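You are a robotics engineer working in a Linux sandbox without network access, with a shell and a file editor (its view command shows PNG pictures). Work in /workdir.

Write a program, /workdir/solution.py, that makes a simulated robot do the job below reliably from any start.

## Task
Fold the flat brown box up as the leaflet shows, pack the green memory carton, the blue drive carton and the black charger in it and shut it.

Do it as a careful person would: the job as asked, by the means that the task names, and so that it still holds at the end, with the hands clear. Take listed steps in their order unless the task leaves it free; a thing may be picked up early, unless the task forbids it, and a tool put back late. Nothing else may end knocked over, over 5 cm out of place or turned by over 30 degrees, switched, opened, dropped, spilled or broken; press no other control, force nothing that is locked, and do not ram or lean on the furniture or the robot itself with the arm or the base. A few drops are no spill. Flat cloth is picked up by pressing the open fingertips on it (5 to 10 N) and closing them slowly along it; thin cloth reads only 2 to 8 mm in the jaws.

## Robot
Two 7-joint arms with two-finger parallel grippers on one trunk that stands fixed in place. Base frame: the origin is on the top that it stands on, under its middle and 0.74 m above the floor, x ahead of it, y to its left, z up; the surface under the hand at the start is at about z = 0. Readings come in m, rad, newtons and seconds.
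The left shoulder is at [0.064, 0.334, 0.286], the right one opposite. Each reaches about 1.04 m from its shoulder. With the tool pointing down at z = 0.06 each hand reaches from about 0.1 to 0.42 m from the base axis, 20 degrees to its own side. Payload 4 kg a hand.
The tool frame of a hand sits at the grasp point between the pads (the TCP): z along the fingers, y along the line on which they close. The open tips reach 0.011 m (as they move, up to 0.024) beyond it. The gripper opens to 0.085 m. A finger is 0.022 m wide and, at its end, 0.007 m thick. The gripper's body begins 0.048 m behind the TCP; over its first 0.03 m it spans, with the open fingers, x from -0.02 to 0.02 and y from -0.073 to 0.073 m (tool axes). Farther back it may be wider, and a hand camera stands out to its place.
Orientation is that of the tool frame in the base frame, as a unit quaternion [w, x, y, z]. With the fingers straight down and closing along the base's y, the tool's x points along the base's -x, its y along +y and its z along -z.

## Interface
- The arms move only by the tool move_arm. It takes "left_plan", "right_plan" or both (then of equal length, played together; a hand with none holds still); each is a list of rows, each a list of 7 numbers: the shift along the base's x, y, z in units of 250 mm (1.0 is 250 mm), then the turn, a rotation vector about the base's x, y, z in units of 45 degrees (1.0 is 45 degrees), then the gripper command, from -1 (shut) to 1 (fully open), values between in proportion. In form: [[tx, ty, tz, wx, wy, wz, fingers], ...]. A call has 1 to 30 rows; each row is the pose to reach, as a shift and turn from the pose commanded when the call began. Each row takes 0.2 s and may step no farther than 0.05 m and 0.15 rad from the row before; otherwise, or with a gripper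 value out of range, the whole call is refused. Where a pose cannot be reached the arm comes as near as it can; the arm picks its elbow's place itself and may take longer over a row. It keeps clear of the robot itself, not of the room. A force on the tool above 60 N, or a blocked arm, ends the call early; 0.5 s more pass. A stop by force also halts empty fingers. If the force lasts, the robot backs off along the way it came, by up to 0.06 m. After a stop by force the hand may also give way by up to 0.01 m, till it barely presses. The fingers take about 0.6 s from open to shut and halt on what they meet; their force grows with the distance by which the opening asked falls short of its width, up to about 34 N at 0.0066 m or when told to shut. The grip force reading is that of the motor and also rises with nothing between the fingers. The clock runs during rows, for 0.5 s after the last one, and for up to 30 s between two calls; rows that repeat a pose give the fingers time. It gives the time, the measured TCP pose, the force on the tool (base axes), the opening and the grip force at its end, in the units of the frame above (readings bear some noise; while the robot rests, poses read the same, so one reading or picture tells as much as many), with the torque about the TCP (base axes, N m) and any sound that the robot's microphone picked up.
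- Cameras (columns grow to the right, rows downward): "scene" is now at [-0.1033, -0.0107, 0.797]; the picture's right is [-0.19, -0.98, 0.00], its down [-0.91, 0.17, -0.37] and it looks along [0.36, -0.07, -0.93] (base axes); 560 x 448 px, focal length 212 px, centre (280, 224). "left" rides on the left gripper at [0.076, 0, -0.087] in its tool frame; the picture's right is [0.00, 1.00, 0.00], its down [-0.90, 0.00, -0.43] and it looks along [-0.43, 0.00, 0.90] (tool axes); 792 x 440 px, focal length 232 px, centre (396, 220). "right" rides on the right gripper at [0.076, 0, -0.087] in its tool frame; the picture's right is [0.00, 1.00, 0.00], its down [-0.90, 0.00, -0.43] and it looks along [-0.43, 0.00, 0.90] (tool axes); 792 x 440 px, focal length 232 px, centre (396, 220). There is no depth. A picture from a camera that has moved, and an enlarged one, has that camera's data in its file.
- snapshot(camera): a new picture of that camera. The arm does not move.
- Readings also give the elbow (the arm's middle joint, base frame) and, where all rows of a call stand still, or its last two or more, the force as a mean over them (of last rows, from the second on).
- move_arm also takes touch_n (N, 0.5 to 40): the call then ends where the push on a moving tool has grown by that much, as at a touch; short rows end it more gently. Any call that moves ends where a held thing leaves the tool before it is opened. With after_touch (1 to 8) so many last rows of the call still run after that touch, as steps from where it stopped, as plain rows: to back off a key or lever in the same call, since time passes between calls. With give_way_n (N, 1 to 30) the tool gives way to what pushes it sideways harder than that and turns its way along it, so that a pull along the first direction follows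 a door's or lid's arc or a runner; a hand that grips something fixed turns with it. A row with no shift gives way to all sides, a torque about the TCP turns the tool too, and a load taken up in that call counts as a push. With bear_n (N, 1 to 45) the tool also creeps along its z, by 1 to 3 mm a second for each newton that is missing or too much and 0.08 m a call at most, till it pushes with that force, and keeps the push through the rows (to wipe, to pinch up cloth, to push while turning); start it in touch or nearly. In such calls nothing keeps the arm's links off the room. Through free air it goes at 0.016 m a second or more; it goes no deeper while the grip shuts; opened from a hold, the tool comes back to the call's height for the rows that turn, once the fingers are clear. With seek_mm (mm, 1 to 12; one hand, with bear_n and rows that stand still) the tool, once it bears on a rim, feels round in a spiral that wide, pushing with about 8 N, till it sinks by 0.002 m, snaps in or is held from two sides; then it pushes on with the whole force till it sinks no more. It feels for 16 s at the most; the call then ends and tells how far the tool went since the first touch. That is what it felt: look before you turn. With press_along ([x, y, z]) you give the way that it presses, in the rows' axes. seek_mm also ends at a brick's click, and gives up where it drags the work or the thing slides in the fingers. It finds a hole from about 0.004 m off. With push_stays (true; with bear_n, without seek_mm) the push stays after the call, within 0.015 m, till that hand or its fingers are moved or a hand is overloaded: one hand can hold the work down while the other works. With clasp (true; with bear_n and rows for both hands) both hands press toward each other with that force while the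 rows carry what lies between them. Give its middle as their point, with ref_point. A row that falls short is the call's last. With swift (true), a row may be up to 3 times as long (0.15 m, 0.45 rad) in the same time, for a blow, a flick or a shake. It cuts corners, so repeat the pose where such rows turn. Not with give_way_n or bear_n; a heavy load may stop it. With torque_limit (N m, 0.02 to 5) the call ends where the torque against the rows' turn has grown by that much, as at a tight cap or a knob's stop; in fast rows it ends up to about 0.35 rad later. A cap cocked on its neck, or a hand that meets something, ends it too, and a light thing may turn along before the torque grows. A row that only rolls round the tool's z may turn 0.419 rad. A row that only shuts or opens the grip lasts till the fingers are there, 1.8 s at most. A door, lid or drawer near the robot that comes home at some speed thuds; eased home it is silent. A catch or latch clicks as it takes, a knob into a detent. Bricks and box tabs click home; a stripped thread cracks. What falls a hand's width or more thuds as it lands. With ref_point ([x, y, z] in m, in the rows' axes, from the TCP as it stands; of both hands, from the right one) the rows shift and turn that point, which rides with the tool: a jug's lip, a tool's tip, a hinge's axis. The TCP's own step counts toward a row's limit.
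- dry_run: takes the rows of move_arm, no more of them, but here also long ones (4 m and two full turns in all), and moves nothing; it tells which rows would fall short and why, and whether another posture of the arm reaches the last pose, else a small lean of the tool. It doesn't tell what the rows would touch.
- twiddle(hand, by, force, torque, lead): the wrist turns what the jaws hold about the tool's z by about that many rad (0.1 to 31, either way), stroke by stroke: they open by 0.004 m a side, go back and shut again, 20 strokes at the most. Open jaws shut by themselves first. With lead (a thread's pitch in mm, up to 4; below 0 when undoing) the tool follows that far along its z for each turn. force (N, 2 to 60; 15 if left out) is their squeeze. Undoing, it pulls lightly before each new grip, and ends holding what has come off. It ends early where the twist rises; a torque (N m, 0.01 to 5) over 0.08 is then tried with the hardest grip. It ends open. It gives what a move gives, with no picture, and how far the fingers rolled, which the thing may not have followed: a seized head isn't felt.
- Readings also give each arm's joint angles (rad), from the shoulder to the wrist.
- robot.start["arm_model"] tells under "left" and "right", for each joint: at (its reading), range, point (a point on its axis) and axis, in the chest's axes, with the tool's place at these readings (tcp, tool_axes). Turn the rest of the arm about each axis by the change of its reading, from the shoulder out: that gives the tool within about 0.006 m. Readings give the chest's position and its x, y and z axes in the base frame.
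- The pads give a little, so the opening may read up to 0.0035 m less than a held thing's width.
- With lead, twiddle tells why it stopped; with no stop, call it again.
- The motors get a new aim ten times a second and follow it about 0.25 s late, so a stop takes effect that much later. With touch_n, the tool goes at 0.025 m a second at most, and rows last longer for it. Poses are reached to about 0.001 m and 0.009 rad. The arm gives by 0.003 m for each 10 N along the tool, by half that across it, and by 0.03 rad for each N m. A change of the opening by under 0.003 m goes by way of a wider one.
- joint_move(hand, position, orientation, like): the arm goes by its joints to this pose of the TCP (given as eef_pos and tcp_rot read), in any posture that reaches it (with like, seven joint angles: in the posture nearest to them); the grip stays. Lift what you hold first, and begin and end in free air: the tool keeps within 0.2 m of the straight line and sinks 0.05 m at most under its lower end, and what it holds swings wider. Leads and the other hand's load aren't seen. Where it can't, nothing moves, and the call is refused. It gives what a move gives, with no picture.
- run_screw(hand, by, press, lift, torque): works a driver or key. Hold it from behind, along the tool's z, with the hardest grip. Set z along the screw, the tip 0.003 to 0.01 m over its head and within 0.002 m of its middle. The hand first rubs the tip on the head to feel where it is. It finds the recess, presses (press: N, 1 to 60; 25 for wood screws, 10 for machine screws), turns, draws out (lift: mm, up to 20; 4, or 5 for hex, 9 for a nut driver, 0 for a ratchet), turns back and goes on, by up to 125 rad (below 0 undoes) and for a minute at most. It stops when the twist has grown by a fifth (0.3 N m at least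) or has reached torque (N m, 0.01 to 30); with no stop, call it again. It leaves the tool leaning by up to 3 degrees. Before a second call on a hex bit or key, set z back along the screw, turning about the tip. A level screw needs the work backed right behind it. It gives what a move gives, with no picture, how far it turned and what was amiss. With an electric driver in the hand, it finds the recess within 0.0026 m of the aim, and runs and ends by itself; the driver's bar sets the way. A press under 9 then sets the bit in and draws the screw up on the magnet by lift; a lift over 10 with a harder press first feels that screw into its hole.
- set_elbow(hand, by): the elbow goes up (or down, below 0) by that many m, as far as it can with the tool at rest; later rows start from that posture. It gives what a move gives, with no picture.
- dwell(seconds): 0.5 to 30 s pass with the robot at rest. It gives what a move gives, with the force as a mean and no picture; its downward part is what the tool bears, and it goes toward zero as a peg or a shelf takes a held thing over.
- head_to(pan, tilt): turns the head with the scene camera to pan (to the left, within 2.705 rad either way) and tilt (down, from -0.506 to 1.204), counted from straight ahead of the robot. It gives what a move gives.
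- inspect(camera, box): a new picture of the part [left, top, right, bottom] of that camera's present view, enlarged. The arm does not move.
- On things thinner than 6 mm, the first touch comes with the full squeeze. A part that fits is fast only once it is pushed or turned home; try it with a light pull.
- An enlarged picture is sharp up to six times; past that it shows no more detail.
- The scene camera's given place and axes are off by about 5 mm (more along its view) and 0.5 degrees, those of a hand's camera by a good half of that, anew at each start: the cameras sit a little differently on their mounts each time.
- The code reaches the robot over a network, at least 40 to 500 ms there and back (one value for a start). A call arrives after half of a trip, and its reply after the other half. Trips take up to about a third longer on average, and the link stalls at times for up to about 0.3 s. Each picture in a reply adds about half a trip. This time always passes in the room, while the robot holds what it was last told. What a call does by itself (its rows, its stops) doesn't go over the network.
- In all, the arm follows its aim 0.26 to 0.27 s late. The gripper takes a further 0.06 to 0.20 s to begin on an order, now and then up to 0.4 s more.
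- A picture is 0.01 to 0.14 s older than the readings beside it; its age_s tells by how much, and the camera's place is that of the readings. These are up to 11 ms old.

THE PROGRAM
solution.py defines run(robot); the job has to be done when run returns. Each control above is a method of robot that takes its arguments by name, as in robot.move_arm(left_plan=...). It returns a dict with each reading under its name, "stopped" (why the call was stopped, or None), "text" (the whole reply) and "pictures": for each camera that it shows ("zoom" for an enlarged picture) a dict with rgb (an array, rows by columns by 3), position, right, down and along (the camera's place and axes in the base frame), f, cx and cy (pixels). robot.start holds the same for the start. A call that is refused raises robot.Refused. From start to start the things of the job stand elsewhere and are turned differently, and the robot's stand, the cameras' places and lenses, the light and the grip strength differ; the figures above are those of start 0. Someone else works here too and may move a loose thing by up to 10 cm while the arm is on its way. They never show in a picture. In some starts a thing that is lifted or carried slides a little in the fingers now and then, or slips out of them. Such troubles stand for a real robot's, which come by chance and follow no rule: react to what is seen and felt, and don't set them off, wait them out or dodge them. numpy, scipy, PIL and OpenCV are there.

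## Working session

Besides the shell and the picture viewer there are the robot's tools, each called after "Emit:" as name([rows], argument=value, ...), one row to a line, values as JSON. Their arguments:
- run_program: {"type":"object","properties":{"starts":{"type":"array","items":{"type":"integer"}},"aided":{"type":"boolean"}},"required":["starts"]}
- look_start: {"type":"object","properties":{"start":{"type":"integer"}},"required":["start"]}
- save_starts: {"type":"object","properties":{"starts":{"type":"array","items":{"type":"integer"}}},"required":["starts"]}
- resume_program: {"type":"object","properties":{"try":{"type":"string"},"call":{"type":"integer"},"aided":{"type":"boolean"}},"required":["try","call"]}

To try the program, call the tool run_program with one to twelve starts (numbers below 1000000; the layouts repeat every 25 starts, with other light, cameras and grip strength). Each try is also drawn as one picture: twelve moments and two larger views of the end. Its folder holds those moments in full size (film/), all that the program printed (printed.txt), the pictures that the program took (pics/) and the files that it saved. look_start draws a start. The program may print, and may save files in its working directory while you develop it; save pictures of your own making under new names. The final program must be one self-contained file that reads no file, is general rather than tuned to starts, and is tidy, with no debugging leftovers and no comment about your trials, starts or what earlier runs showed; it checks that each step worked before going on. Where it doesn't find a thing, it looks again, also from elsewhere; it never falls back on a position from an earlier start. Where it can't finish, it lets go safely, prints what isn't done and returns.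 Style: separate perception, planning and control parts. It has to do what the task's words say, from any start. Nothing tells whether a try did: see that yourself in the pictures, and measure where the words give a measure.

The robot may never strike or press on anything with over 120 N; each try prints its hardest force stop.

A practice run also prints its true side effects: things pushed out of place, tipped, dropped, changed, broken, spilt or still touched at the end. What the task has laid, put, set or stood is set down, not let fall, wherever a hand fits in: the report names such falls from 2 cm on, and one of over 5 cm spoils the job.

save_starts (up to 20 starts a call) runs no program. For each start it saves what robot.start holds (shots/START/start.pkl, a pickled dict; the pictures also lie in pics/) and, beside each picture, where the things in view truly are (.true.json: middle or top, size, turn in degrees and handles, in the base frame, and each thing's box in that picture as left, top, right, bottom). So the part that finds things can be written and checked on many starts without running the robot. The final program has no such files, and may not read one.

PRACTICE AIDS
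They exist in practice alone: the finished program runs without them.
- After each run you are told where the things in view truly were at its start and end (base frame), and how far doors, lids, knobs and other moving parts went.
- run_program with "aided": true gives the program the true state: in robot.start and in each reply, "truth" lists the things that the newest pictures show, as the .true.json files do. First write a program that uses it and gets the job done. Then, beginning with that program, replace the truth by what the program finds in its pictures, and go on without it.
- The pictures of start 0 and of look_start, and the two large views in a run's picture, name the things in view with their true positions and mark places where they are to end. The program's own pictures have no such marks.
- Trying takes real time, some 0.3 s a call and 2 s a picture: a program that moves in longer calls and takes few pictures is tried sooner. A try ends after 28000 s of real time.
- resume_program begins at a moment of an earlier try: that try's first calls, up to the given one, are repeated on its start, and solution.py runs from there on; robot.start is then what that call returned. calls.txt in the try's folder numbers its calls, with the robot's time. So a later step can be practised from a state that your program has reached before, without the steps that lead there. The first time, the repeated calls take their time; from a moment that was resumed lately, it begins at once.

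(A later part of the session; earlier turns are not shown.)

Emit:
resume_program(try="runs/030_start7", call=127, aided=true)

```text
start 7: the program ran to its end; ended at 361 s after 39 calls; force stops 0; side effects: spares box is still touched; picture: runs/033_start7/film.png
truly, at the start (base frame, m): flat brown box middle [0.209, 0.06, 0.002], turned 96.0 degrees; green memory carton middle [0.183, -0.207, 0.009], turned -156.0 degrees; flat brown box inside top [0.207, 0.06, 0.003], turned 96.0 degrees; blue drive carton middle [0.061, -0.209, 0.009], turned -80.0 degrees; black charger middle [0.19, 0.451, 0.012], turned -146.0 degrees; flat brown box left front ear middle [0.313, -0.053, 0.002], turned to -0.0 degrees (shut 90.0, open 0.0); flat brown box inner wall middle [0.349, 0.075, 0.002], turned to -0.0 degrees (shut 90.0, open 0.0); flat brown box wall top middle [0.324, 0.072, 0.002], turned to -0.0 degrees (shut 90.0, open 0.0); flat brown box left side middle [0.222, -0.063, 0.002], turned to 0.0 degrees (shut 90.0, open 0.0); flat brown box front wall middle [0.298, 0.07, 0.002], turned to -0.0 degrees (shut 90.0, open 0.0); flat brown box right front ear middle [0.287, 0.193, 0.002], turned to -0.0 degrees (shut 90.0, open 0.0)
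truly, at the end (base frame, m): flat brown box middle [0.24, -0.043, 0.001], turned 0.0 degrees; green memory carton middle [0.125, -0.207, 0.009], turned -168.0 degrees; flat brown box inside top [0.24, -0.041, 0.003], turned 0.0 degrees; blue drive carton middle [0.058, -0.209, 0.009], turned -78.0 degrees; black charger middle [0.19, 0.451, 0.012], turned -146.0 degrees; flat brown box inner wall middle [0.241, -0.113, 0.056], turned to 36.0 degrees (shut 90.0, open 0.0); flat brown box right back ear middle [0.32, 0.025, 0.027], turned to 81.7 degrees (shut 90.0, open 0.0); flat brown box wall top middle [0.241, -0.134, 0.042], turned to 57.5 degrees (shut 90.0, open 0.0); flat brown box back wall middle [0.24, 0.047, 0.001], turned to 0.2 degrees (shut 90.0, open 0.0); flat brown box right side middle [0.345, -0.042, 0.024], turned to 81.8 degrees (shut 90.0, open 0.0); flat brown box front wall middle [0.241, -0.122, 0.02], turned to 54.9 degrees (shut 90.0, open 0.0); flat brown box right front ear middle [0.318, -0.109, 0.028], turned to 81.8 degrees (shut 90.0, open 0.0); flat brown box left front ear middle [0.164, -0.109, 0.028], turned to 83.6 degrees (shut 90.0, open 0.0); flat brown box left back ear middle [0.16, 0.023, 0.027], turned to 83.1 degrees (shut 90.0, open 0.0); flat brown box lid middle [0.239, 0.131, 0.002], turned to -0.2 degrees (shut 90.0, open 0.0); flat brown box left side middle [0.135, -0.043, 0.024], turned to 81.2 degrees (shut 90.0, open 0.0)
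truly, parts that move: flat brown box left front ear turns from 90 (shut) to 0 (open) degrees: -0 at the start, -0 to 122.6 on the way, 83.6 at the end; flat brown box inner wall turns from 90 (shut) to 0 (open) degrees: -0 at the start, -1.2 to 66 on the way, 36 at the end; flat brown box wall top turns from 90 (shut) to 0 (open) degrees: -0 at the start, -0 to 98.7 on the way, 57.5 at the end; flat brown box left side turns from 90 (shut) to 0 (open) degrees: 0 at the start, 0 to 91.7 on the way, 81.2 at the end; flat brown box front wall turns from 90 (shut) to 0 (open) degrees: -0 at the start, -0 to 96.1 on the way, 54.9 at the end; flat brown box right front ear turns from 90 (shut) to 0 (open) degrees: -0 at the start, -0 to 122.5 on the way, 81.8 at the end; flat brown box back wall turns from 90 (shut) to 0 (open) degrees: 0.7 at the start, 0 to 0.7 on the way, 0.2 at the end; flat brown box right back ear turns from 90 (shut) to 0 (open) degrees: 84.4 at the start, 81.7 to 84.4 on the way, 81.7 at the end
3.8 ls=72.9; [-0.4  0.4 10. ]
(-45, 52) fw=96.1 wt=51 iw=9.9 rfe=117.9 rs=74.1 lfe=117.9 ls=74.1; [-0.9  2.9 19.6]
(-47, 46) fw=95.1 wt=64.5 iw=6 rfe=122.5 rs=78.1 lfe=122.6 ls=78.1; [-1.9  4.5 28.2]
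(-50, 41) fw=88.9 wt=93.3 iw=1.5 rfe=119.3 rs=91.5 lfe=122.4 ls=91.7; [-0.7  4.3 29.7]
fw=54.7 wt=53.6 iw=1.5 rfe=81.8 rs=81.8 lfe=83.6 ls=81.1; 
clear 0.004393079138170178 [0.009 0.11  0.113 1.   ]
[-110.     29.     48.      0.04] fw=59.9 wt=56 iw=1.4 rfe=82.8 rs=81.1 lfe=83.6 ls=81.1; [-0.2 -0.6  0.9] 0.0398 
[-88.277  30.129  48.      0.04 ] fw=80.5 wt=60.2 iw=1.4 rfe=88.3 rs=80 lfe=88.1 ls=80.2; [-0.4 -0.7  0.6] 0.0398 
[-77.166  35.885  48.      0.04 ] fw=83.4 wt=59.3 iw=1.5 rfe=91.2 rs=80.6 lfe=91.2 ls=80.6; [ 0.3 -0.6  1. ] 0.0398 
[-67.271  37.521  48.      0.04 ] fw=88.5 wt=57.8 iw=1.7 rfe=96.8 rs=81.4 lfe=97 ls=81.3; [ 1.  -2.4  0.1] 0.0403 
[-67.    36.    30.     0.04] fw=91.2 wt=68.4 iw=7.6 rfe=100.9 rs=84.8 lfe=102 ls=84.5; [ 0.2 -0.8  4.3] 0.0403 
[-67.    36.    15.     0.04] fw=91 wt=81.1 iw=8.9 rfe=101.2 rs=87.9 lfe=101.2 ls=87.9; [ 0.8 -2.3  3.4] 0.0405 
[-67.    36.     5.     0.04] fw=90.9 wt=89.2 iw=10.1 rfe=100.1 rs=90.3 lfe=100.2 ls=90.4; [-0.7 -0.3  7.1] 0.0418 
[-67.    27.     5.     0.04] fw=90.8 wt=97.1 iw=15.3 rfe=96.1 rs=91.7 lfe=96.1 ls=91.7; [-0.7 -1.9 10.3] 0.0427 
STOP in row 1 (right hand): the held thing left the tool; the commanded pose is now the measured one
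[-67.     27.      5.      0.032] fw=90.8 wt=97.6 iw=12.2 rfe=95.4 rs=91.7 lfe=95.5 ls=91.7; [-1.4 -0.6  4.4] 0.0405 
[-67.     27.      5.      0.032] fw=90.7 wt=98.7 iw=25.3 rfe=94.1 rs=91.7 lfe=94.1 ls=91.7; [ 3.7 -5.9 11.8] 0.0345 
STOP in row 2 (right hand): the held thing left the tool; the commanded pose is now the measured one
[-67.     17.      3.      0.024] fw=90.6 wt=98.3 iw=39.4 rfe=92.6 rs=91.7 lfe=92.7 ls=91.7; [-0.3  2.7  0.9] 0.0337 
[-67.     17.      3.      0.024] fw=90.4 wt=98.5 iw=53.4 rfe=90.8 rs=91.6 lfe=91.4 ls=91.6; [ 1.6 -0.5  3.8] 0.0248 
STOP in row 2 (right hand): the held thing left the tool; the commanded pose is now the measured one
[-67.     11.      0.      0.012] fw=90.1 wt=97.9 iw=55.4 rfe=89.7 rs=91.6 lfe=90.2 ls=91.6; [-0.3  3.6  0.5] 0.0248 
[-67.     11.      0.      0.012] fw=88.6 wt=95.5 iw=63.4 rfe=89.6 rs=91.4 lfe=89.6 ls=91.4; [-0.2  5.9  9.6] 0.0221 
fw=88.6 wt=93.6 iw=66 rfe=89.6 rs=91.4 lfe=89.6 ls=91.3;  [0.24, -0.043, 0.001] 0.0 0 bw=0.2 fw=55 iw=36 lbe=83.1 lfe=83.7 ls=81.2 lid=-0.2 rbe=81.7 rfe=82 rs=81.9 wt=57.5
```

```bash
cd /workdir && ls dev runs | head -100 && cat dev/lib.py
```

```text
dev:
__pycache__
exp_front4.py
lib.py
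maps.py
mont.py
ops.py
rect.py

runs:
002_start1
004_start0
005_start0
006_start19
007_start3
008_start3
009_start3
010_start7
011_start7
012_start7
013_start7
014_start7
015_start7
016_start7
017_start7
018_start7
019_start11
020_start19
021_start21
022_start7
023_start7
024_start7
025_start7
026_start7
027_start7
028_start7
029_start7
030_start7
031_start7
032_start7
033_start7
import numpy as np, json, pickle
from scipy.spatial.transform import Rotation as Rot, Slerp
from PIL import Image
DOWN=Rot.from_quat([0,1,0,0])
def rz(a): return Rot.from_rotvec([0,0,np.radians(a)])
def ry(a): return Rot.from_rotvec([0,np.radians(a),0])
def rx(a): return Rot.from_rotvec([np.radians(a),0,0])
np.set_printoptions(precision=4,suppress=True,linewidth=200)
class Rob:
    def __init__(s,robot):
        s.robot=robot; s.r=robot.start
        s.g={h:s.r[h+'_finger_gap']/0.0852*2-1 for h in('left','right')}
        s.g={h:(1 if v>0.97 else -1 if v<-0.9 else v) for h,v in s.g.items()}
        s.cmd={h:s.pose(h) for h in s.g}
    def pose(s,h):
        q=s.r[h+'_tcp_rot']; return np.array(s.r[h+'_eef_pos']),Rot.from_quat(q[1:]+q[:1])
    def F(s,h): return np.array(s.r[h+'_ft_force'])
    def sync(s,h): s.cmd[h]=s.pose(h)
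    def rows(s,h,path):
        p0,R0=s.cmd[h]
        return [[float(x) for x in list((p-p0)/0.25)+list((R*R0.inv()).as_rotvec()/(np.pi/4))+[g]] for p,R,g in path]
    def play(s,paths,**kw):
        n=max(len(p) for p in paths.values())
        paths={h:list(p)+[p[-1]]*(n-len(p)) for h,p in paths.items()}
        for i in range(0,n,30):
            part={h:p[i:i+30] for h,p in paths.items()}
            s.r=s.robot.move_arm(**{h+'_plan':s.rows(h,p) for h,p in part.items()},**kw)
            for h,p in part.items():
                s.cmd[h]=p[-1][:2]; s.g[h]=p[-1][2]
            for h in part:
                p,R=s.pose(h)
                if not s.r['stopped'] and 'bear_n' not in kw and not getattr(s,'loose',0) and (np.linalg.norm(p-s.cmd[h][0])>0.012 or (R*s.cmd[h][1].inv()).magnitude()>0.08):
                    s.show(h,'SHORT'); print(s.q(h),s.r['text'].split('time_s')[0],s.r['text'].split('head pan')[1]); raise SystemExit
            if s.r['stopped'] or 'bear_n' in kw:
                for h in part: s.sync(h)
            if s.r['stopped']:
                
                if 'touch_n' not in kw: print('STOP',s.r['stopped'][8:110])
                break
        return s.r
    def line(s,h,wps,step=0.045,turn=0.14):
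        p0,R0=s.cmd[h]; g0=s.g[h]; out=[]
        for w in wps:
            p=np.array(w[0],float) if w[0] is not None else p0
            R=w[1] if len(w)>1 and w[1] is not None else R0
            g=w[2] if len(w)>2 and w[2] is not None else g0
            rv=(R*R0.inv()).as_rotvec()
            n=int(max(np.linalg.norm(p-p0)/step,np.linalg.norm(rv)/turn))+1
            out+=[(p0+(p-p0)*k/n,Rot.from_rotvec(rv*k/n)*R0,g) for k in range(1,n+1)]
            p0,R0,g0=p,R,g
        return out
    def go(s,h,p,R=None,g=None,step=0.045,turn=0.14,**kw):
        return s.play({h:s.line(h,[(p,R,g)],step,turn)},**kw)
    def via(s,h,wps,step=0.045,turn=0.14,**kw):
        return s.play({h:s.line(h,wps,step,turn)},**kw)
    def snap(s,c,name=None):
        r=s.robot.snapshot(camera=c); p=r['pictures'][c]
        if 'truth' in r: s.r['truth']=r['truth']
        if name:
            Image.fromarray(p['rgb']).save(name+'.png'); pickle.dump(p,open(name+'.pkl','wb'))
        return p
    def truth(s): return {t['name'].replace('flat brown box ',''):t for t in s.r.get('truth',[])}
    def angles(s): return ' '.join('%s=%g'%(''.join(w[0] for w in n.split()) if ' ' in n else n,t['now']) for n,t in sorted(s.truth().items()) if 'now' in t and 'punch' not in n)
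    def show(s,h,tag=''):
        p,R=s.pose(h); print(tag,h,p,'err',np.round((p-s.cmd[h][0])*1000,1),np.round(np.degrees((R*s.cmd[h][1].inv()).as_rotvec()),1),'F',s.F(h),'gap',s.r[h+'_finger_gap'],s.r[h+'_finger_force'])
def tip(g): return 0.011+np.sqrt(0.0575**2-(0.037-(0.0852-g)/2)**2)-0.044
def gc(g): return float(np.clip(g/0.0852*2-1,-1,1))
Z=np.array([0,0,1.])
def frame(z,y):
    z=np.array(z,float); z/=np.linalg.norm(z); y=np.array(y,float); y-=z*(y@z); y/=np.linalg.norm(y)
    return Rot.from_matrix(np.column_stack([np.cross(y,z),y,z]))
class Box:
    def __init__(s,T):
        t=T['flat brown box']; s.c=np.array(t['centre'][:2]+[0.]); s.yaw=t['yaw']; s.R=rz(s.yaw)
    def P(s,x,y,z): return s.c+s.R.apply([x/1000,y/1000,z/1000])
    def V(s,x,y,z=0): return s.R.apply([x,y,z])
    def inv(s,p): return np.round(s.R.inv().apply(np.array(p)-s.c)*1000,1)
SH={'left':np.array([0.06,0.33,0.286]),'right':np.array([0.06,-0.33,0.286])}
def wrap(a): return (a+np.pi)%(2*np.pi)-np.pi
def split(R):
    """R = tilt * Rz(psi) * FWD ; FWD: camera along +x"""
    z=R.apply([0,0,1]); ax=np.cross(-Z,z); n=np.linalg.norm(ax)
    tilt=ax/n*np.arctan2(n,-z[2]) if n>1e-9 else np.zeros(3)
    x=(Rot.from_rotvec(-tilt)*R).apply([1,0,0]); return np.arctan2(x[1],x[0]),tilt
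FWD=Rot.from_quat([1,0,0,0])
def join(psi,tilt): return Rot.from_rotvec(tilt)*Rot.from_rotvec([0,0,psi])*FWD
def radial(h,p,R):
    w=p-0.31*R.apply([0,0,1])-SH[h]; return np.arctan2(w[1],w[0])
def travel_path(s,h,wps,step=0.045,turn=0.13):
    p0,R0=s.cmd[h]; g0=s.g[h]; a0,t0=split(R0)
    ref=radial(h,p0,R0)+(1 if h=='right' else -1)*s.r[h+'_joint angles'][6]; a0=ref+wrap(a0-ref); out=[]
    for w in wps:
        p=np.array(w[0],float); R=w[1] if len(w)>1 and w[1] is not None else R0; g=w[2] if len(w)>2 and w[2] is not None else g0
        a,t=split(R); rho=radial(h,p,R); a=rho+wrap(a-rho)
        n=int(max(np.linalg.norm(p-p0)/step,np.hypot(a-a0,np.linalg.norm(t-t0))/turn*1.05))+1
        out+=[(p0+(p-p0)*k/n,join(a0+(a-a0)*k/n,t0+(t-t0)*k/n),g) for k in range(1,n+1)]
        p0,R0,g0,a0,t0=p,R,g,a,t
    return out
def travel(s,**kw): return s.play({h:travel_path(s,h,w) for h,w in kw.items()})
Rob.travel=travel
def joints(s,h): return np.round(s.r[h+'_joint angles'],2)
Rob.q=joints
```

```bash
cd /workdir && cat dev/ops.py && cat solution.py
```

```text
from lib import *
# hand as boxes in tool frame (mm)
def hand_boxes(g):
    w=g*500; t=tip(g)*1000
    return np.array([[-11,11,-13-w,13+w,-12,t],[-20,20,-min(46+w,73),min(46+w,73),-40,-12],[-20,20,-66-w/6,66+w/6,-78,-40],[-38,38,-38,38,-135,-48],
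      [-57,0,-30,30,-127,-80],[0,100,-25,25,-122,-83],[0,85,-45,45,-170,-135],[-45,45,-45,45,-350,-135]])/1000
def hand_pts(g):
    return np.concatenate([np.stack(np.meshgrid(*[np.linspace(b[2*i],b[2*i+1],max(2,int((b[2*i+1]-b[2*i])/0.02)+2)) for i in range(3)]),-1).reshape(-1,3) for b in hand_boxes(g)])
def hand_dist(pose,P):
    p,R,g=pose; q=R.inv().apply(P-p); B=hand_boxes((g+1)/2*0.0852)
    d=np.maximum(B[None,:,0::2]-q[:,None],q[:,None]-B[None,:,1::2])
    return (np.linalg.norm(np.maximum(d,0),axis=2)+np.minimum(d.max(2),0)).min()
def clearance(a,b): return hand_dist(a,b[1].apply(hand_pts((b[2]+1)/2*0.0852))+b[0])
class Pose:
    def __init__(s,x,y,yaw): s.c=np.array([x,y,0.]); s.yaw=yaw; s.R=rz(yaw)
    P=Box.P; V=Box.V; inv=Box.inv
def leanR(psi,ax,ay=0):
    """camera azimuth psi (deg); top of the tool leans ax deg to +x, ay deg to +y"""
    return join(np.radians(psi),np.radians([-ay,ax,0]))
def wrist_ok(h,p,R): return np.linalg.norm(p-0.31*R.apply([0,0,1])-SH[h])
def tipat(P,R,g=0):
    """TCP such that the tip centre is over P and its lowest corner at P's height"""
    M=R.as_matrix(); low=0.011*abs(M[2,0])+(0.0065+g/2)*abs(M[2,1])
    return np.array(P)-M[:,2]*tip(g)+Z*low
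def need_lean(h,pts,psi=0,ay=0,r=0.26):
    for ax in range(0,50,2):
        R=leanR(psi,ax,ay)
        if all(wrist_ok(h,tipat(P+Z*dz,R),R)>r for P in pts for dz in(0,-0.0)): return ax
    return 99
SPOTS=[(s*x,y) for s in(1,-1) for x,y in((90,55),(90,-55),(90,88),(90,-90),(85,125),(85,222),(124,-90),(124,85),(124,45),(124,-45),(112,185),(85,-145),(72,252))]
def between(A,B,t):
    d=(B.yaw-A.yaw); m=A.P(0,53,0)*(1-t)+B.P(0,53,0)*t; yaw=A.yaw+d*t
    c=m-rz(yaw).apply([0,0.053,0]); return Pose(c[0],c[1],yaw)
def stroke(b,A,B,spots=SPOTS,depth=2.5,n=9):
    way=[between(A,B,t) for t in np.linspace(0,1,n)]
    tr={s:np.array([w.P(*s,3) for w in way]) for s in spots}
    def cost(h,T):
        sg=1 if h=='left' else -1
        if T[:,0].max()>0.335 or T[:,0].min()<0.07 or np.hypot(T[:,0],T[:,1]).min()<0.14 or np.hypot(T[:,0]-.06,abs(T[:,1])-.33).min()<0.15: return 9
        return np.hypot(T[:,0]-0.22,T[:,1]-sg*0.12).max()
    best=min(((cost('left',tr[l])+cost('right',tr[r])+(9 if (tr[l][:,1]-tr[r][:,1]).min()<0.11 or np.linalg.norm(tr[l][0]-tr[r][0])<0.16 else 0),l,r) for l in spots for r in spots))
    T={'left':tr[best[1]],'right':tr[best[2]]}
    R={h:leanR(0,need_lean(h,T[h],0,ay),ay) for h,ay in(('left',8),('right',-8))}
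    P={h:[(tipat(p-Z*depth/1000,R[h]),R[h],-1) for p in T[h]] for h in T}
    print('stroke',np.round(best[0],2),best[1:],'clear',round(min(clearance(l,r) for l,r in list(zip(P['left'],P['right']))[::8]),3))
    b.travel(**{h:[(P[h][0][0]+Z*0.065,R[h],-1)] for h in T})
    b.play({h:b.line(h,[(P[h][0][0]+Z*0.008,)])+[(P[h][0][0]+Z*z,R[h],-1) for z in(0.004,0.002,0,0)] for h in T})
    print(' F',b.F('left'),b.F('right'),end=' ')
    b.play({h:P[h] for h in T}); print(b.F('left'),b.F('right'))
    b.play({h:b.line(h,[(P[h][-1][0]+Z*0.065,)]) for h in T})
def where(b):
    t=b.truth()['flat brown box']; return Pose(*t['centre'][:2],t['yaw'])
def tell(b,tag=''):
    t=b.truth()['flat brown box']; print(tag,t['centre'],t['yaw'],t['tilt'],b.angles())
OTHER={'left':'right','right':'left'}
def azim(v): return np.degrees(np.arctan2(v[1],v[0]))
def tilted(R,toward,deg):
    """lean the top of the tool toward a horizontal direction"""
    return Rot.from_rotvec(np.cross(Z,toward)*np.radians(deg))*R
def upright(cam): return rz(azim(cam))*FWD
def hold(b,h,P,R,n=35,up=0.07):
    p=tipat(P,R); b.travel(**{h:[(p+Z*up,R,-1)]}); b.go(h,p+Z*0.005); b.go(h,p-Z*0.004,step=0.002,touch_n=3)
    z=b.pose(h)[0][2]-p[2]
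    b.go(h,None,bear_n=n,push_stays=True,press_along=[0,0,-1]); return z
def lift(b,h,dz=0.07): b.go(h,b.cmd[h][0]+Z*dz)
def unhold(b,h,dz=0.1): b.loose=True; lift(b,h,dz); b.loose=False; b.sync(h)
def ang(b,n): return b.truth()[n]['now']
def side_wall(b,B,s,h,lean=8,top=140,wait=10,y=0):
    name=('left','right')[s>0]+' side'; out=B.V(s,0); fw=B.V(0,1)*np.sign(B.V(0,1)[0])
    R=tilted(upright(out),fw,lean)
    def at(x,z): return tipat(B.P(s*(x+11),y,z),R)
    def arc(a,r): return at(101.5+r*np.cos(np.radians(a)),r*np.sin(np.radians(a))-0.5)
    b.travel(**{h:[(at(154,70),R,-1)]}); b.via(h,[(at(154,6),)]); b.sync(h); b.go(h,at(154,-0.6),R,step=0.003)
    b.go(h,at(137.5,-0.5),step=0.004); print('push',B.R.inv().apply(b.F(h)).round(1),end=' ')
    b.play({h:[(arc(a,36),R,-1) for a in (2,4,7,10,14,18,22,26,30,35,40)]}); print(ang(b,name),end=' ')
    b.play({h:[(arc(a,34),R,-1) for a in np.linspace(45,top,14)]}); print(ang(b,name),B.R.inv().apply(b.F(h)).round(1),end=' ')
    for w in wait:
        b.r=b.robot.dwell(seconds=w); print(ang(b,name),B.R.inv().apply(b.F(h)).round(1),end=' ')
    b.play({h:[(arc(a,34),R,-1) for a in np.linspace(top,55,8)]}); lift(b,h); print('rest',ang(b,name))
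def ear(b,B,s,f,h,R,side=78,top=150,wait=3,r=38,zt=16):
    """f=-1 front, +1 back"""
    name=('left','right')[s>0]+(' front',' back')[f>0]+' ear'
    hx=101.5+(zt+8)/np.tan(np.radians(side)); hy=-63.3 if f<0 else 62.5
    M=(B.R.inv()*R).as_matrix()
    def at(a,z=zt):
        a=np.radians(a); d=np.array([-s*np.sin(a),f*np.cos(a),0]); n=np.array([s*np.cos(a),f*np.sin(a),0])
        w=1.5+11*abs(n@M[:,0])+12*abs(n@M[:,1])
        q=np.array([s*hx,hy,z])+d*r+n*w; return tipat(B.P(*q),R)
    b.travel(**{h:[(at(-14,75),R,-1)]}); b.go(h,at(-14))
    b.play({h:[(at(a),R,-1) for a in np.linspace(-10,top,18)]}); print(name,ang(b,name),ang(b,name.split()[0]+' side'),B.R.inv().apply(b.F(h)).round(1),end=' ')
    b.r=b.robot.dwell(seconds=wait)
    b.play({h:[(at(a),R,-1) for a in np.linspace(top,65,8)]}); lift(b,h,0.06); print('rest',ang(b,name),ang(b,name.split()[0]+' side'))
def balls(g):
    w=(g+1)/2*42.6
    b=[(0,s*(w+3),13,12) for s in(1,-1)]+[(0,s*(w+4),-4,13) for s in(1,-1)]+[(0,s*(w*0.8+16),-27,22) for s in(1,-1)]+[(0,s*(40+w/6),-56,26) for s in(1,-1)]
    b+=[(0,0,-75,40),(0,0,-110,42),(-32,0,-103,29),(55,0,-102,26),(80,0,-102,25),(52,18,-152,34),(52,-18,-152,34)]+[(0,0,-z,47) for z in(160,205,250,295,335)]
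    return np.array(b)/1000
def body(poses):
    out=[]
    for p,R,g in poses:
        b=balls(g); b[:,:3]=R.apply(b[:,:3])+p; out.append(b)
    return np.concatenate(out)
FIXED=np.array([(0,0,z,0.052) for z in(0.0,0.04)]+[(x,0,z,0.032) for x in(0.02,0.048) for z in(0.05,0.08)]+[(0,0,z,0.035) for z in np.arange(0.1,0.5,0.04)]+[(0.06,s*0.333,z,0.05) for s in(1,-1) for z in np.arange(0,0.33,0.04)])
def gapof(a,c): return (np.linalg.norm(a[:,None,:3]-c[None,:,:3],axis=2)-a[:,None,3]-c[None,:,3]).min()
def margin(h,poses,obst=None,verbose=False):
    w=min(wrist_ok(h,p,R) for p,R,g in poses)-0.245
    roll=max(abs(wrap(split(R)[0]-radial(h,p,R))) for p,R,g in poses)
    me=body(poses); m=[w,(2.9-roll)*0.05,gapof(me,FIXED),1 if obst is None else gapof(me,obst)]
    return np.round(m,3) if verbose else min(m)
def choose(h,options,obst=None,cap=0.025):
    """options: (penalty, key, poses)"""
    best=max(options,key=lambda o:min(margin(h,o[2],obst),cap)-o[0])
    m=margin(h,best[2],obst,True)
    if m.min()<0.012: print('  tight',h,best[1],m)
    return best[1]
def holder(h,pts,obst):
    opts=[]
    for k,P in enumerate(pts):
        for psi in (0,-90,90):
            for ax in (0,10,20,30):
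                for ay in (-20,-10,0,10,20):
                    R=leanR(psi,ax,ay); opts.append((np.hypot(ax,ay)*0.0002+k*0.001,(k,psi,ax,ay),[(tipat(P,R),R,-1),(tipat(P,R)+Z*0.07,R,-1)]))
    k,psi,ax,ay=choose(h,opts,obst); return pts[k],leanR(psi,ax,ay)
def run_side(b,B,s,h,wait,top=140):
    o=OTHER[h]; out=B.V(s,0); fw=B.V(0,1)*np.sign(B.V(0,1)[0])
    def poses(l):
        R=tilted(upright(out),fw,l); return [(tipat(B.P(s*x,0,z),R),R,-1) for x,z in((165,0),(165,70),(120,35),(85,24))]
    l=choose(h,[(l*0.0003,l,poses(l)) for l in range(0,36,4)])
    P,R=holder(o,[B.P(-s*x,0,3) for x in(55,40,25)],body(poses(l)))
    print('z',round(hold(b,o,P,R),4),'lean',l,end=' '); side_wall(b,B,s,h,lean=l,wait=wait,top=top); unhold(b,o)
def run_ears(b,B,s,h,wait,top=150):
    o=OTHER[h]; Rs={}; ob=[]
    for f in(-1,1):
        def poses(R): return [(tipat(B.P(s*x,f*y,z),R),R,-1) for x,y,z in((130,100,16),(130,100,75),(100,105,16),(65,65,16),(72,25,16))]
        k=choose(h,[(np.hypot(ax,ay)*0.0003,(ax,ay),poses(leanR(azim(B.V(s,0)),ax,ay))) for ax in range(0,31,5) for ay in(-10,0,10)])
        Rs[f]=leanR(azim(B.V(s,0)),*k); ob+=poses(Rs[f]); print(k,end=' ')
    b.travel(**{h:[(ob[1][0]+Z*0.02,Rs[-1],-1)]})
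    P,R=holder(o,[B.P(-s*x,0,3) for x in(45,30)],body(ob)); hold(b,o,P,R,20)
    for f in(-1,1): ear(b,B,s,f,h,Rs[f],wait=wait,top=top)
    unhold(b,o)
def pinchat(P,R,g): return np.array(P)-R.apply([0,0,tip(g)])
def carry(b,A,G,h,s,lean,cam=-1,z=22,x=104):
    def pose(B,dz=0):
        R=tilted(upright(B.V(0,cam)),B.V(0,-1),lean); return pinchat(B.P(s*x,0,z),R,0.003)+Z*dz,R
    way=[pose(between(A,G,t)) for t in np.linspace(0,1,int(max(abs(G.yaw-A.yaw)/5,8))+1)]
    print('carry',margin(h,[(p,R,-1) for p,R in way],None,True))
    g=gc(0.04); b.travel(**{h:[(*pose(A,0.06),g)]}); b.go(h,way[0][0]); b.go(h,None,None,-1)
    b.play({h:[(p,R,-1) for p,R in way]}); b.go(h,None,None,g); lift(b,h,0.07)
def edge_lift(b,B,h,R,X,f,hinge,L,pre,angles,r):
    def at(y,z): return tipat(B.P(X,f*(y+11),z),R)
    def arc(a,r): return at(hinge+r*np.cos(np.radians(a)),r*np.sin(np.radians(a))-0.5)
    e=hinge+L
    b.travel(**{h:[(at(e+8,70),R,-1)]}); b.via(h,[(at(e+8,6),)]); b.sync(h); b.go(h,at(e+8,-0.6),R,step=0.003)
    b.go(h,at(e-pre,-0.5),step=0.004); print('push',B.R.inv().apply(b.F(h)).round(1),end=' ')
    b.play({h:[(arc(a,L-pre-(L-pre-r)*k/(len(angles)-1)),R,-1) for k,a in enumerate(angles)]}); print(b.angles())
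    return arc
def ear_path(B,s,f,top=150,side=80,r=40,zt=9,l0=0,l1=14,ax=0):
    hx=101.5+(zt+6)/np.tan(np.radians(side)); hy=-63.3 if f<0 else 62.5
    def at(a,z=zt):
        k=np.clip(a/top,0,1)
        R=tilted(tilted(upright(B.V(s*np.cos(0.45*k),-f*np.sin(0.45*k))),B.V(-s,0),l0+(l1-l0)*k),np.array([1,0,0]),ax)
        M=(B.R.inv()*R).as_matrix()
        a=np.radians(a); d=np.array([-s*np.sin(a),f*np.cos(a),0]); n=np.array([s*np.cos(a),f*np.sin(a),0])
        w=1.5+11*abs(n@M[:,0])+9*abs(n@M[:,1])
        q=np.array([s*hx,hy,z])+d*r+n*w; return (tipat(B.P(*q),R),R,-1)
    return at
def park(b,h): b.travel(**{h:[([0.34,0.3 if h=='left' else -0.3,0.22],FWD,-1)]})
def run_ear(b,B,s,f,h,wait,top=150):
    o=OTHER[h]; name=('left','right')[s>0]+(' front',' back')[f>0]+' ear'; side=name.split()[0]+' side'
    def poses(k): at=ear_path(B,s,f,top,l0=k[0],ax=k[1]); return [at(-35,75),at(-35),at(40),at(90),at(top),at(60,70)]
    k=choose(h,[(l0*0.0004+ax*0.0006,(l0,ax),poses((l0,ax))) for l0 in(0,5,10,15) for ax in(0,5,10,15)],cap=0.015)
    at=ear_path(B,s,f,top,l0=k[0],ax=k[1]); print(k,end=' ')
    b.travel(**{h:[at(-35,85)]})
    P,R=holder(o,[B.P(-s*x,-f*y,3) for x,y in((55,20),(40,20),(55,0),(40,0))],body(poses(k))); hold(b,o,P,R,20)
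    b.via(h,[at(-35)])
    b.play({h:[at(a) for a in np.linspace(-28,top,20)]}); print(name,ang(b,name),ang(b,side),B.R.inv().apply(b.F(h)).round(1),end=' ')
    b.r=b.robot.dwell(seconds=wait)
    b.play({h:[at(a) for a in np.linspace(top,55,10)]}); lift(b,h,0.07); print('rest',ang(b,name),ang(b,side))
    unhold(b,o)
PAN={'base':(None,None,None,[(-101.5,-66.4),(101.5,-66.4),(101.5,66.4),(-101.5,66.4)]),
 'front wall':('base',(0,-66.4),(-1,0),[(-101.5,-66.4),(101.5,-66.4),(101.5,-111.7),(-101.5,-111.7)]),
 'wall top':('front wall',(0,-111.7),(-1,0),[(-101.5,-111.7),(101.5,-111.7),(97.5,-118.8),(-97.5,-118.8)]),
 'inner wall':('wall top',(0,-118.8),(-1,0),[(-97.5,-118.8),(97.5,-118.8),(97.5,-161.5),(-97.5,-161.5)]),
 'back wall':('base',(0,66.4),(1,0),[(-101.5,66.4),(101.5,66.4),(101.5,111.7),(-101.5,111.7)]),
 'lid':('back wall',(0,111.7),(1,0),[(-97,111.7),(97,111.7),(97,234.7),(-97,234.7)]),
 'lid flap':('lid',(0,234.7),(1,0),[(-89.5,234.7),(89.5,234.7),(80.5,271),(-80.5,271)])}
for s_,n_ in((-1,'left'),(1,'right')):
    m_=lambda P:[(s_*x,y) for x,y in P]
    PAN[n_+' side']=('base',(s_*101.5,0),(0,-s_),m_([(101.5,-63.3),(146.5,-63.3),(146.5,62.5),(101.5,62.5)]))
    PAN[n_+' front ear']=(n_+' side',(0,-63.3),(-1,0),m_([(104,-63.3),(144.4,-63.3),(144.4,-122),(104,-122)]))
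    PAN[n_+' back ear']=(n_+' side',(0,62.5),(1,0),m_([(104,62.5),(144.4,62.5),(144.4,96),(133.5,116),(104,116)]))
    PAN[n_+' lid wing']=('lid',(s_*97,0),(0,-s_),m_([(97,115),(120,135),(133,160),(133,213),(97,228)]))
def panel_T(name,ang):
    par,h,ax,poly=PAN[name]
    if par is None: return np.eye(3),np.zeros(3)
    Rp,tp=panel_T(par,ang); R=Rot.from_rotvec(np.radians(ang.get(name,0))*np.array([*ax,0.])).as_matrix(); c=np.array([*h,1.5])
    return Rp@R,Rp@(c-R@c)+tp
def panel_pts(B,ang,names=None,step=9):
    import cv2
    out=[]
    for n in names or PAN:
        poly=np.array(PAN[n][3],float); P=[a+(c-a)*t for a,c in zip(poly,np.roll(poly,1,0)) for t in np.arange(0,1,step/np.linalg.norm(c-a))]
        lo,hi=poly.min(0),poly.max(0)
        P+=[(x,y) for x in np.arange(lo[0]+9,hi[0],18) for y in np.arange(lo[1]+9,hi[1],18) if cv2.pointPolygonTest(poly.astype('f4'),(x,y),False)>0]
        R,t=panel_T(n,ang); Q=np.c_[np.array(P),np.full(len(P),1.5)]@R.T+t; out.append(Q[Q[:,2]>8])
    Q=np.concatenate(out); return B.R.apply(Q/1000)+B.c
def angs(b): return {n:t['now'] for n,t in b.truth().items() if 'now' in t}
def holder(h,pts,obst,card=None):
    opts=[]
    for k,P in enumerate(pts):
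        for psi in (0,-90,90):
            for ax in (0,10,20,30):
                for ay in (-20,-10,0,10,20):
                    R=leanR(psi,ax,ay); ps=[(tipat(P,R),R,-1),(tipat(P,R)+Z*0.07,R,-1)]
                    pen=0 if card is None or not len(card) else max(0,0.012-hand_dist(ps[0],card))
                    opts.append((np.hypot(ax,ay)*0.0002+k*0.001+3*pen,(k,psi,ax,ay),ps))
    k,psi,ax,ay=choose(h,opts,obst); return pts[k],leanR(psi,ax,ay)
def corner_pose(B,out,along,hinge,lean):
    """pose whose near bottom corner (narrow side) is d beyond the hinge point, z high, leaning lam outward"""
    def at(d,z,lam=0):
        R=tilted(tilted(upright(out),out,lam),along,lean)
        P=hinge+out*d/1000+Z*(z/1000+0.0065*abs(np.sin(np.radians(lean))))
        return (P-R.apply([-0.011,0,tip(0)]),R,-1)
    return at
def preload(b,h,at,L,out,force):
    b.travel(**{h:[at(L+8,70)]}); b.via(h,[at(L+8,6)]); b.sync(h); b.via(h,[at(L+8,-0.6)],step=0.003)
    d=L-3; f0=b.F(h)@out
    for i in range(5):
        b.via(h,[at(d,-0.5)],step=0.003); f=b.F(h)@out-f0; print('d %.1f f %.1f'%(d,f),end='; ')
        if f>force-2: break
        d-=min(4,(force-f)/2.5)
    return L-d
def brief(b,*names): T=b.truth(); print(' '.join('%s=%g'%(''.join(w[0] for w in n.split()),T[n]['now']) for n in names if n in T),end='; ')
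FRONT=('front wall','wall top','inner wall')
def jaw_pose(B,X,lean,cam=1):
    """hand closing along box Y; lam leans its top toward the front; (y,z) = middle between the tips"""
    def at(y,z,lam,g):
        R=tilted(tilted(upright(B.V(cam,0)),B.V(0,-1),lam),B.V(1,0),lean)
        return (B.P(X,y,z)-R.apply([0,0,tip(max(g,0.003))]),R,gc(g))
    return at
def sd(a): return np.sin(np.radians(a))
def cd(a): return np.cos(np.radians(a))
def roll_pose(B,X,lean,cam=1):
    J=jaw_pose(B,X,lean,cam)
    def at(y,z,lam,g,gcmd=None):
        p,R,_=J(y+g*500*cd(lam),z+g*500*sd(lam),lam,g); return (p,R,gc(g if gcmd is None else gcmd))
    return at
def sounds(b):
    t=b.r['text']; i=t.find('sound'); return t[i:i+60].split('\n')[0] if i>=0 else ''
import sys; sys.path.insert(0,'/workdir/dev')
from ops import *
ALL=FRONT+('right front ear','right side','left front ear','left side')
def run(robot):
    b=Rob(robot); unhold(b,'left',0.05); b.snap('scene')
    B=where(b); h='right'; X=0
    hold(b,'left',B.P(35,28,3),leanR(90,8,28),up=0.05)
    b.snap('left')
    J=jaw_pose(B,X,17); lam=22
    def C(y,z): return J(y-6.5*cd(lam),z-6.5*sd(lam),lam,0)
    def over(a,r=29): return C(-61+r*sd(a)-1.5*cd(a),47+r*cd(a)+1.5*sd(a))
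    b.travel(right=[C(-150,110)]); b.via(h,[C(-145,66)]); b.sync(h); b.via(h,[C(-90,72)],step=0.01)
    print('clear',clearance(over(100),(*b.cmd['left'],-1)))
    for a in ((-60,76),(-45,73),(-40,66),(-42,58),(-45,52),(-47,46),(-50,41)):
        b.via(h,[C(*a)],step=0.006); print(a,end=' '); brief(b,*ALL); print(b.F(h))
    b.r=robot.dwell(seconds=4)
    b.via(h,[C(-52,62),C(-75,85),C(-110,100),C(-140,100)],step=0.012); brief(b,*ALL); print()
    O=roll_pose(B,X,17); g=0.04
    def wall(F,r=36): return -66.4-r*cd(F)-1.5*sd(F),1.5+r*sd(F)-1.5*cd(F)
    p=O(-140,29,48,g); print('clear',clearance(O(-68,36,0,g),(*b.cmd['left'],-1)),margin(h,[p,O(-68,36,45,g),O(-68,12,0,g)],None,True))
    b.travel(right=[(p[0]+Z*0.04,p[1],p[2])]); b.via(h,[p]); b.sync(h)
    for w in ((-110,29,48,g),(*wall(55),48,g),(*wall(75),48,g),(*wall(91),48,g),(-67,36,30,g),(-67,36,15,g),(-67,36,5,g),(-67,27,5,g),(-67,27,5,0.032,g),(-67,27,5,0.032),(-67,17,3,0.024,0.032),(-67,17,3,0.024),(-67,11,0,0.012,0.024),(-67,11,0,0.012,0)):
        b.via(h,[O(*w)],step=0.006,turn=0.07); print(np.round(w,3)[:4],end=' '); brief(b,*ALL); print(b.F(h),b.r['right_finger_gap'],sounds(b))
    b.r=robot.dwell(seconds=2); brief(b,*ALL)
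    b.via(h,[O(-67,11,0,0.012,0.03)]); lift(b,h); tell(b); b.snap('right','b')
```

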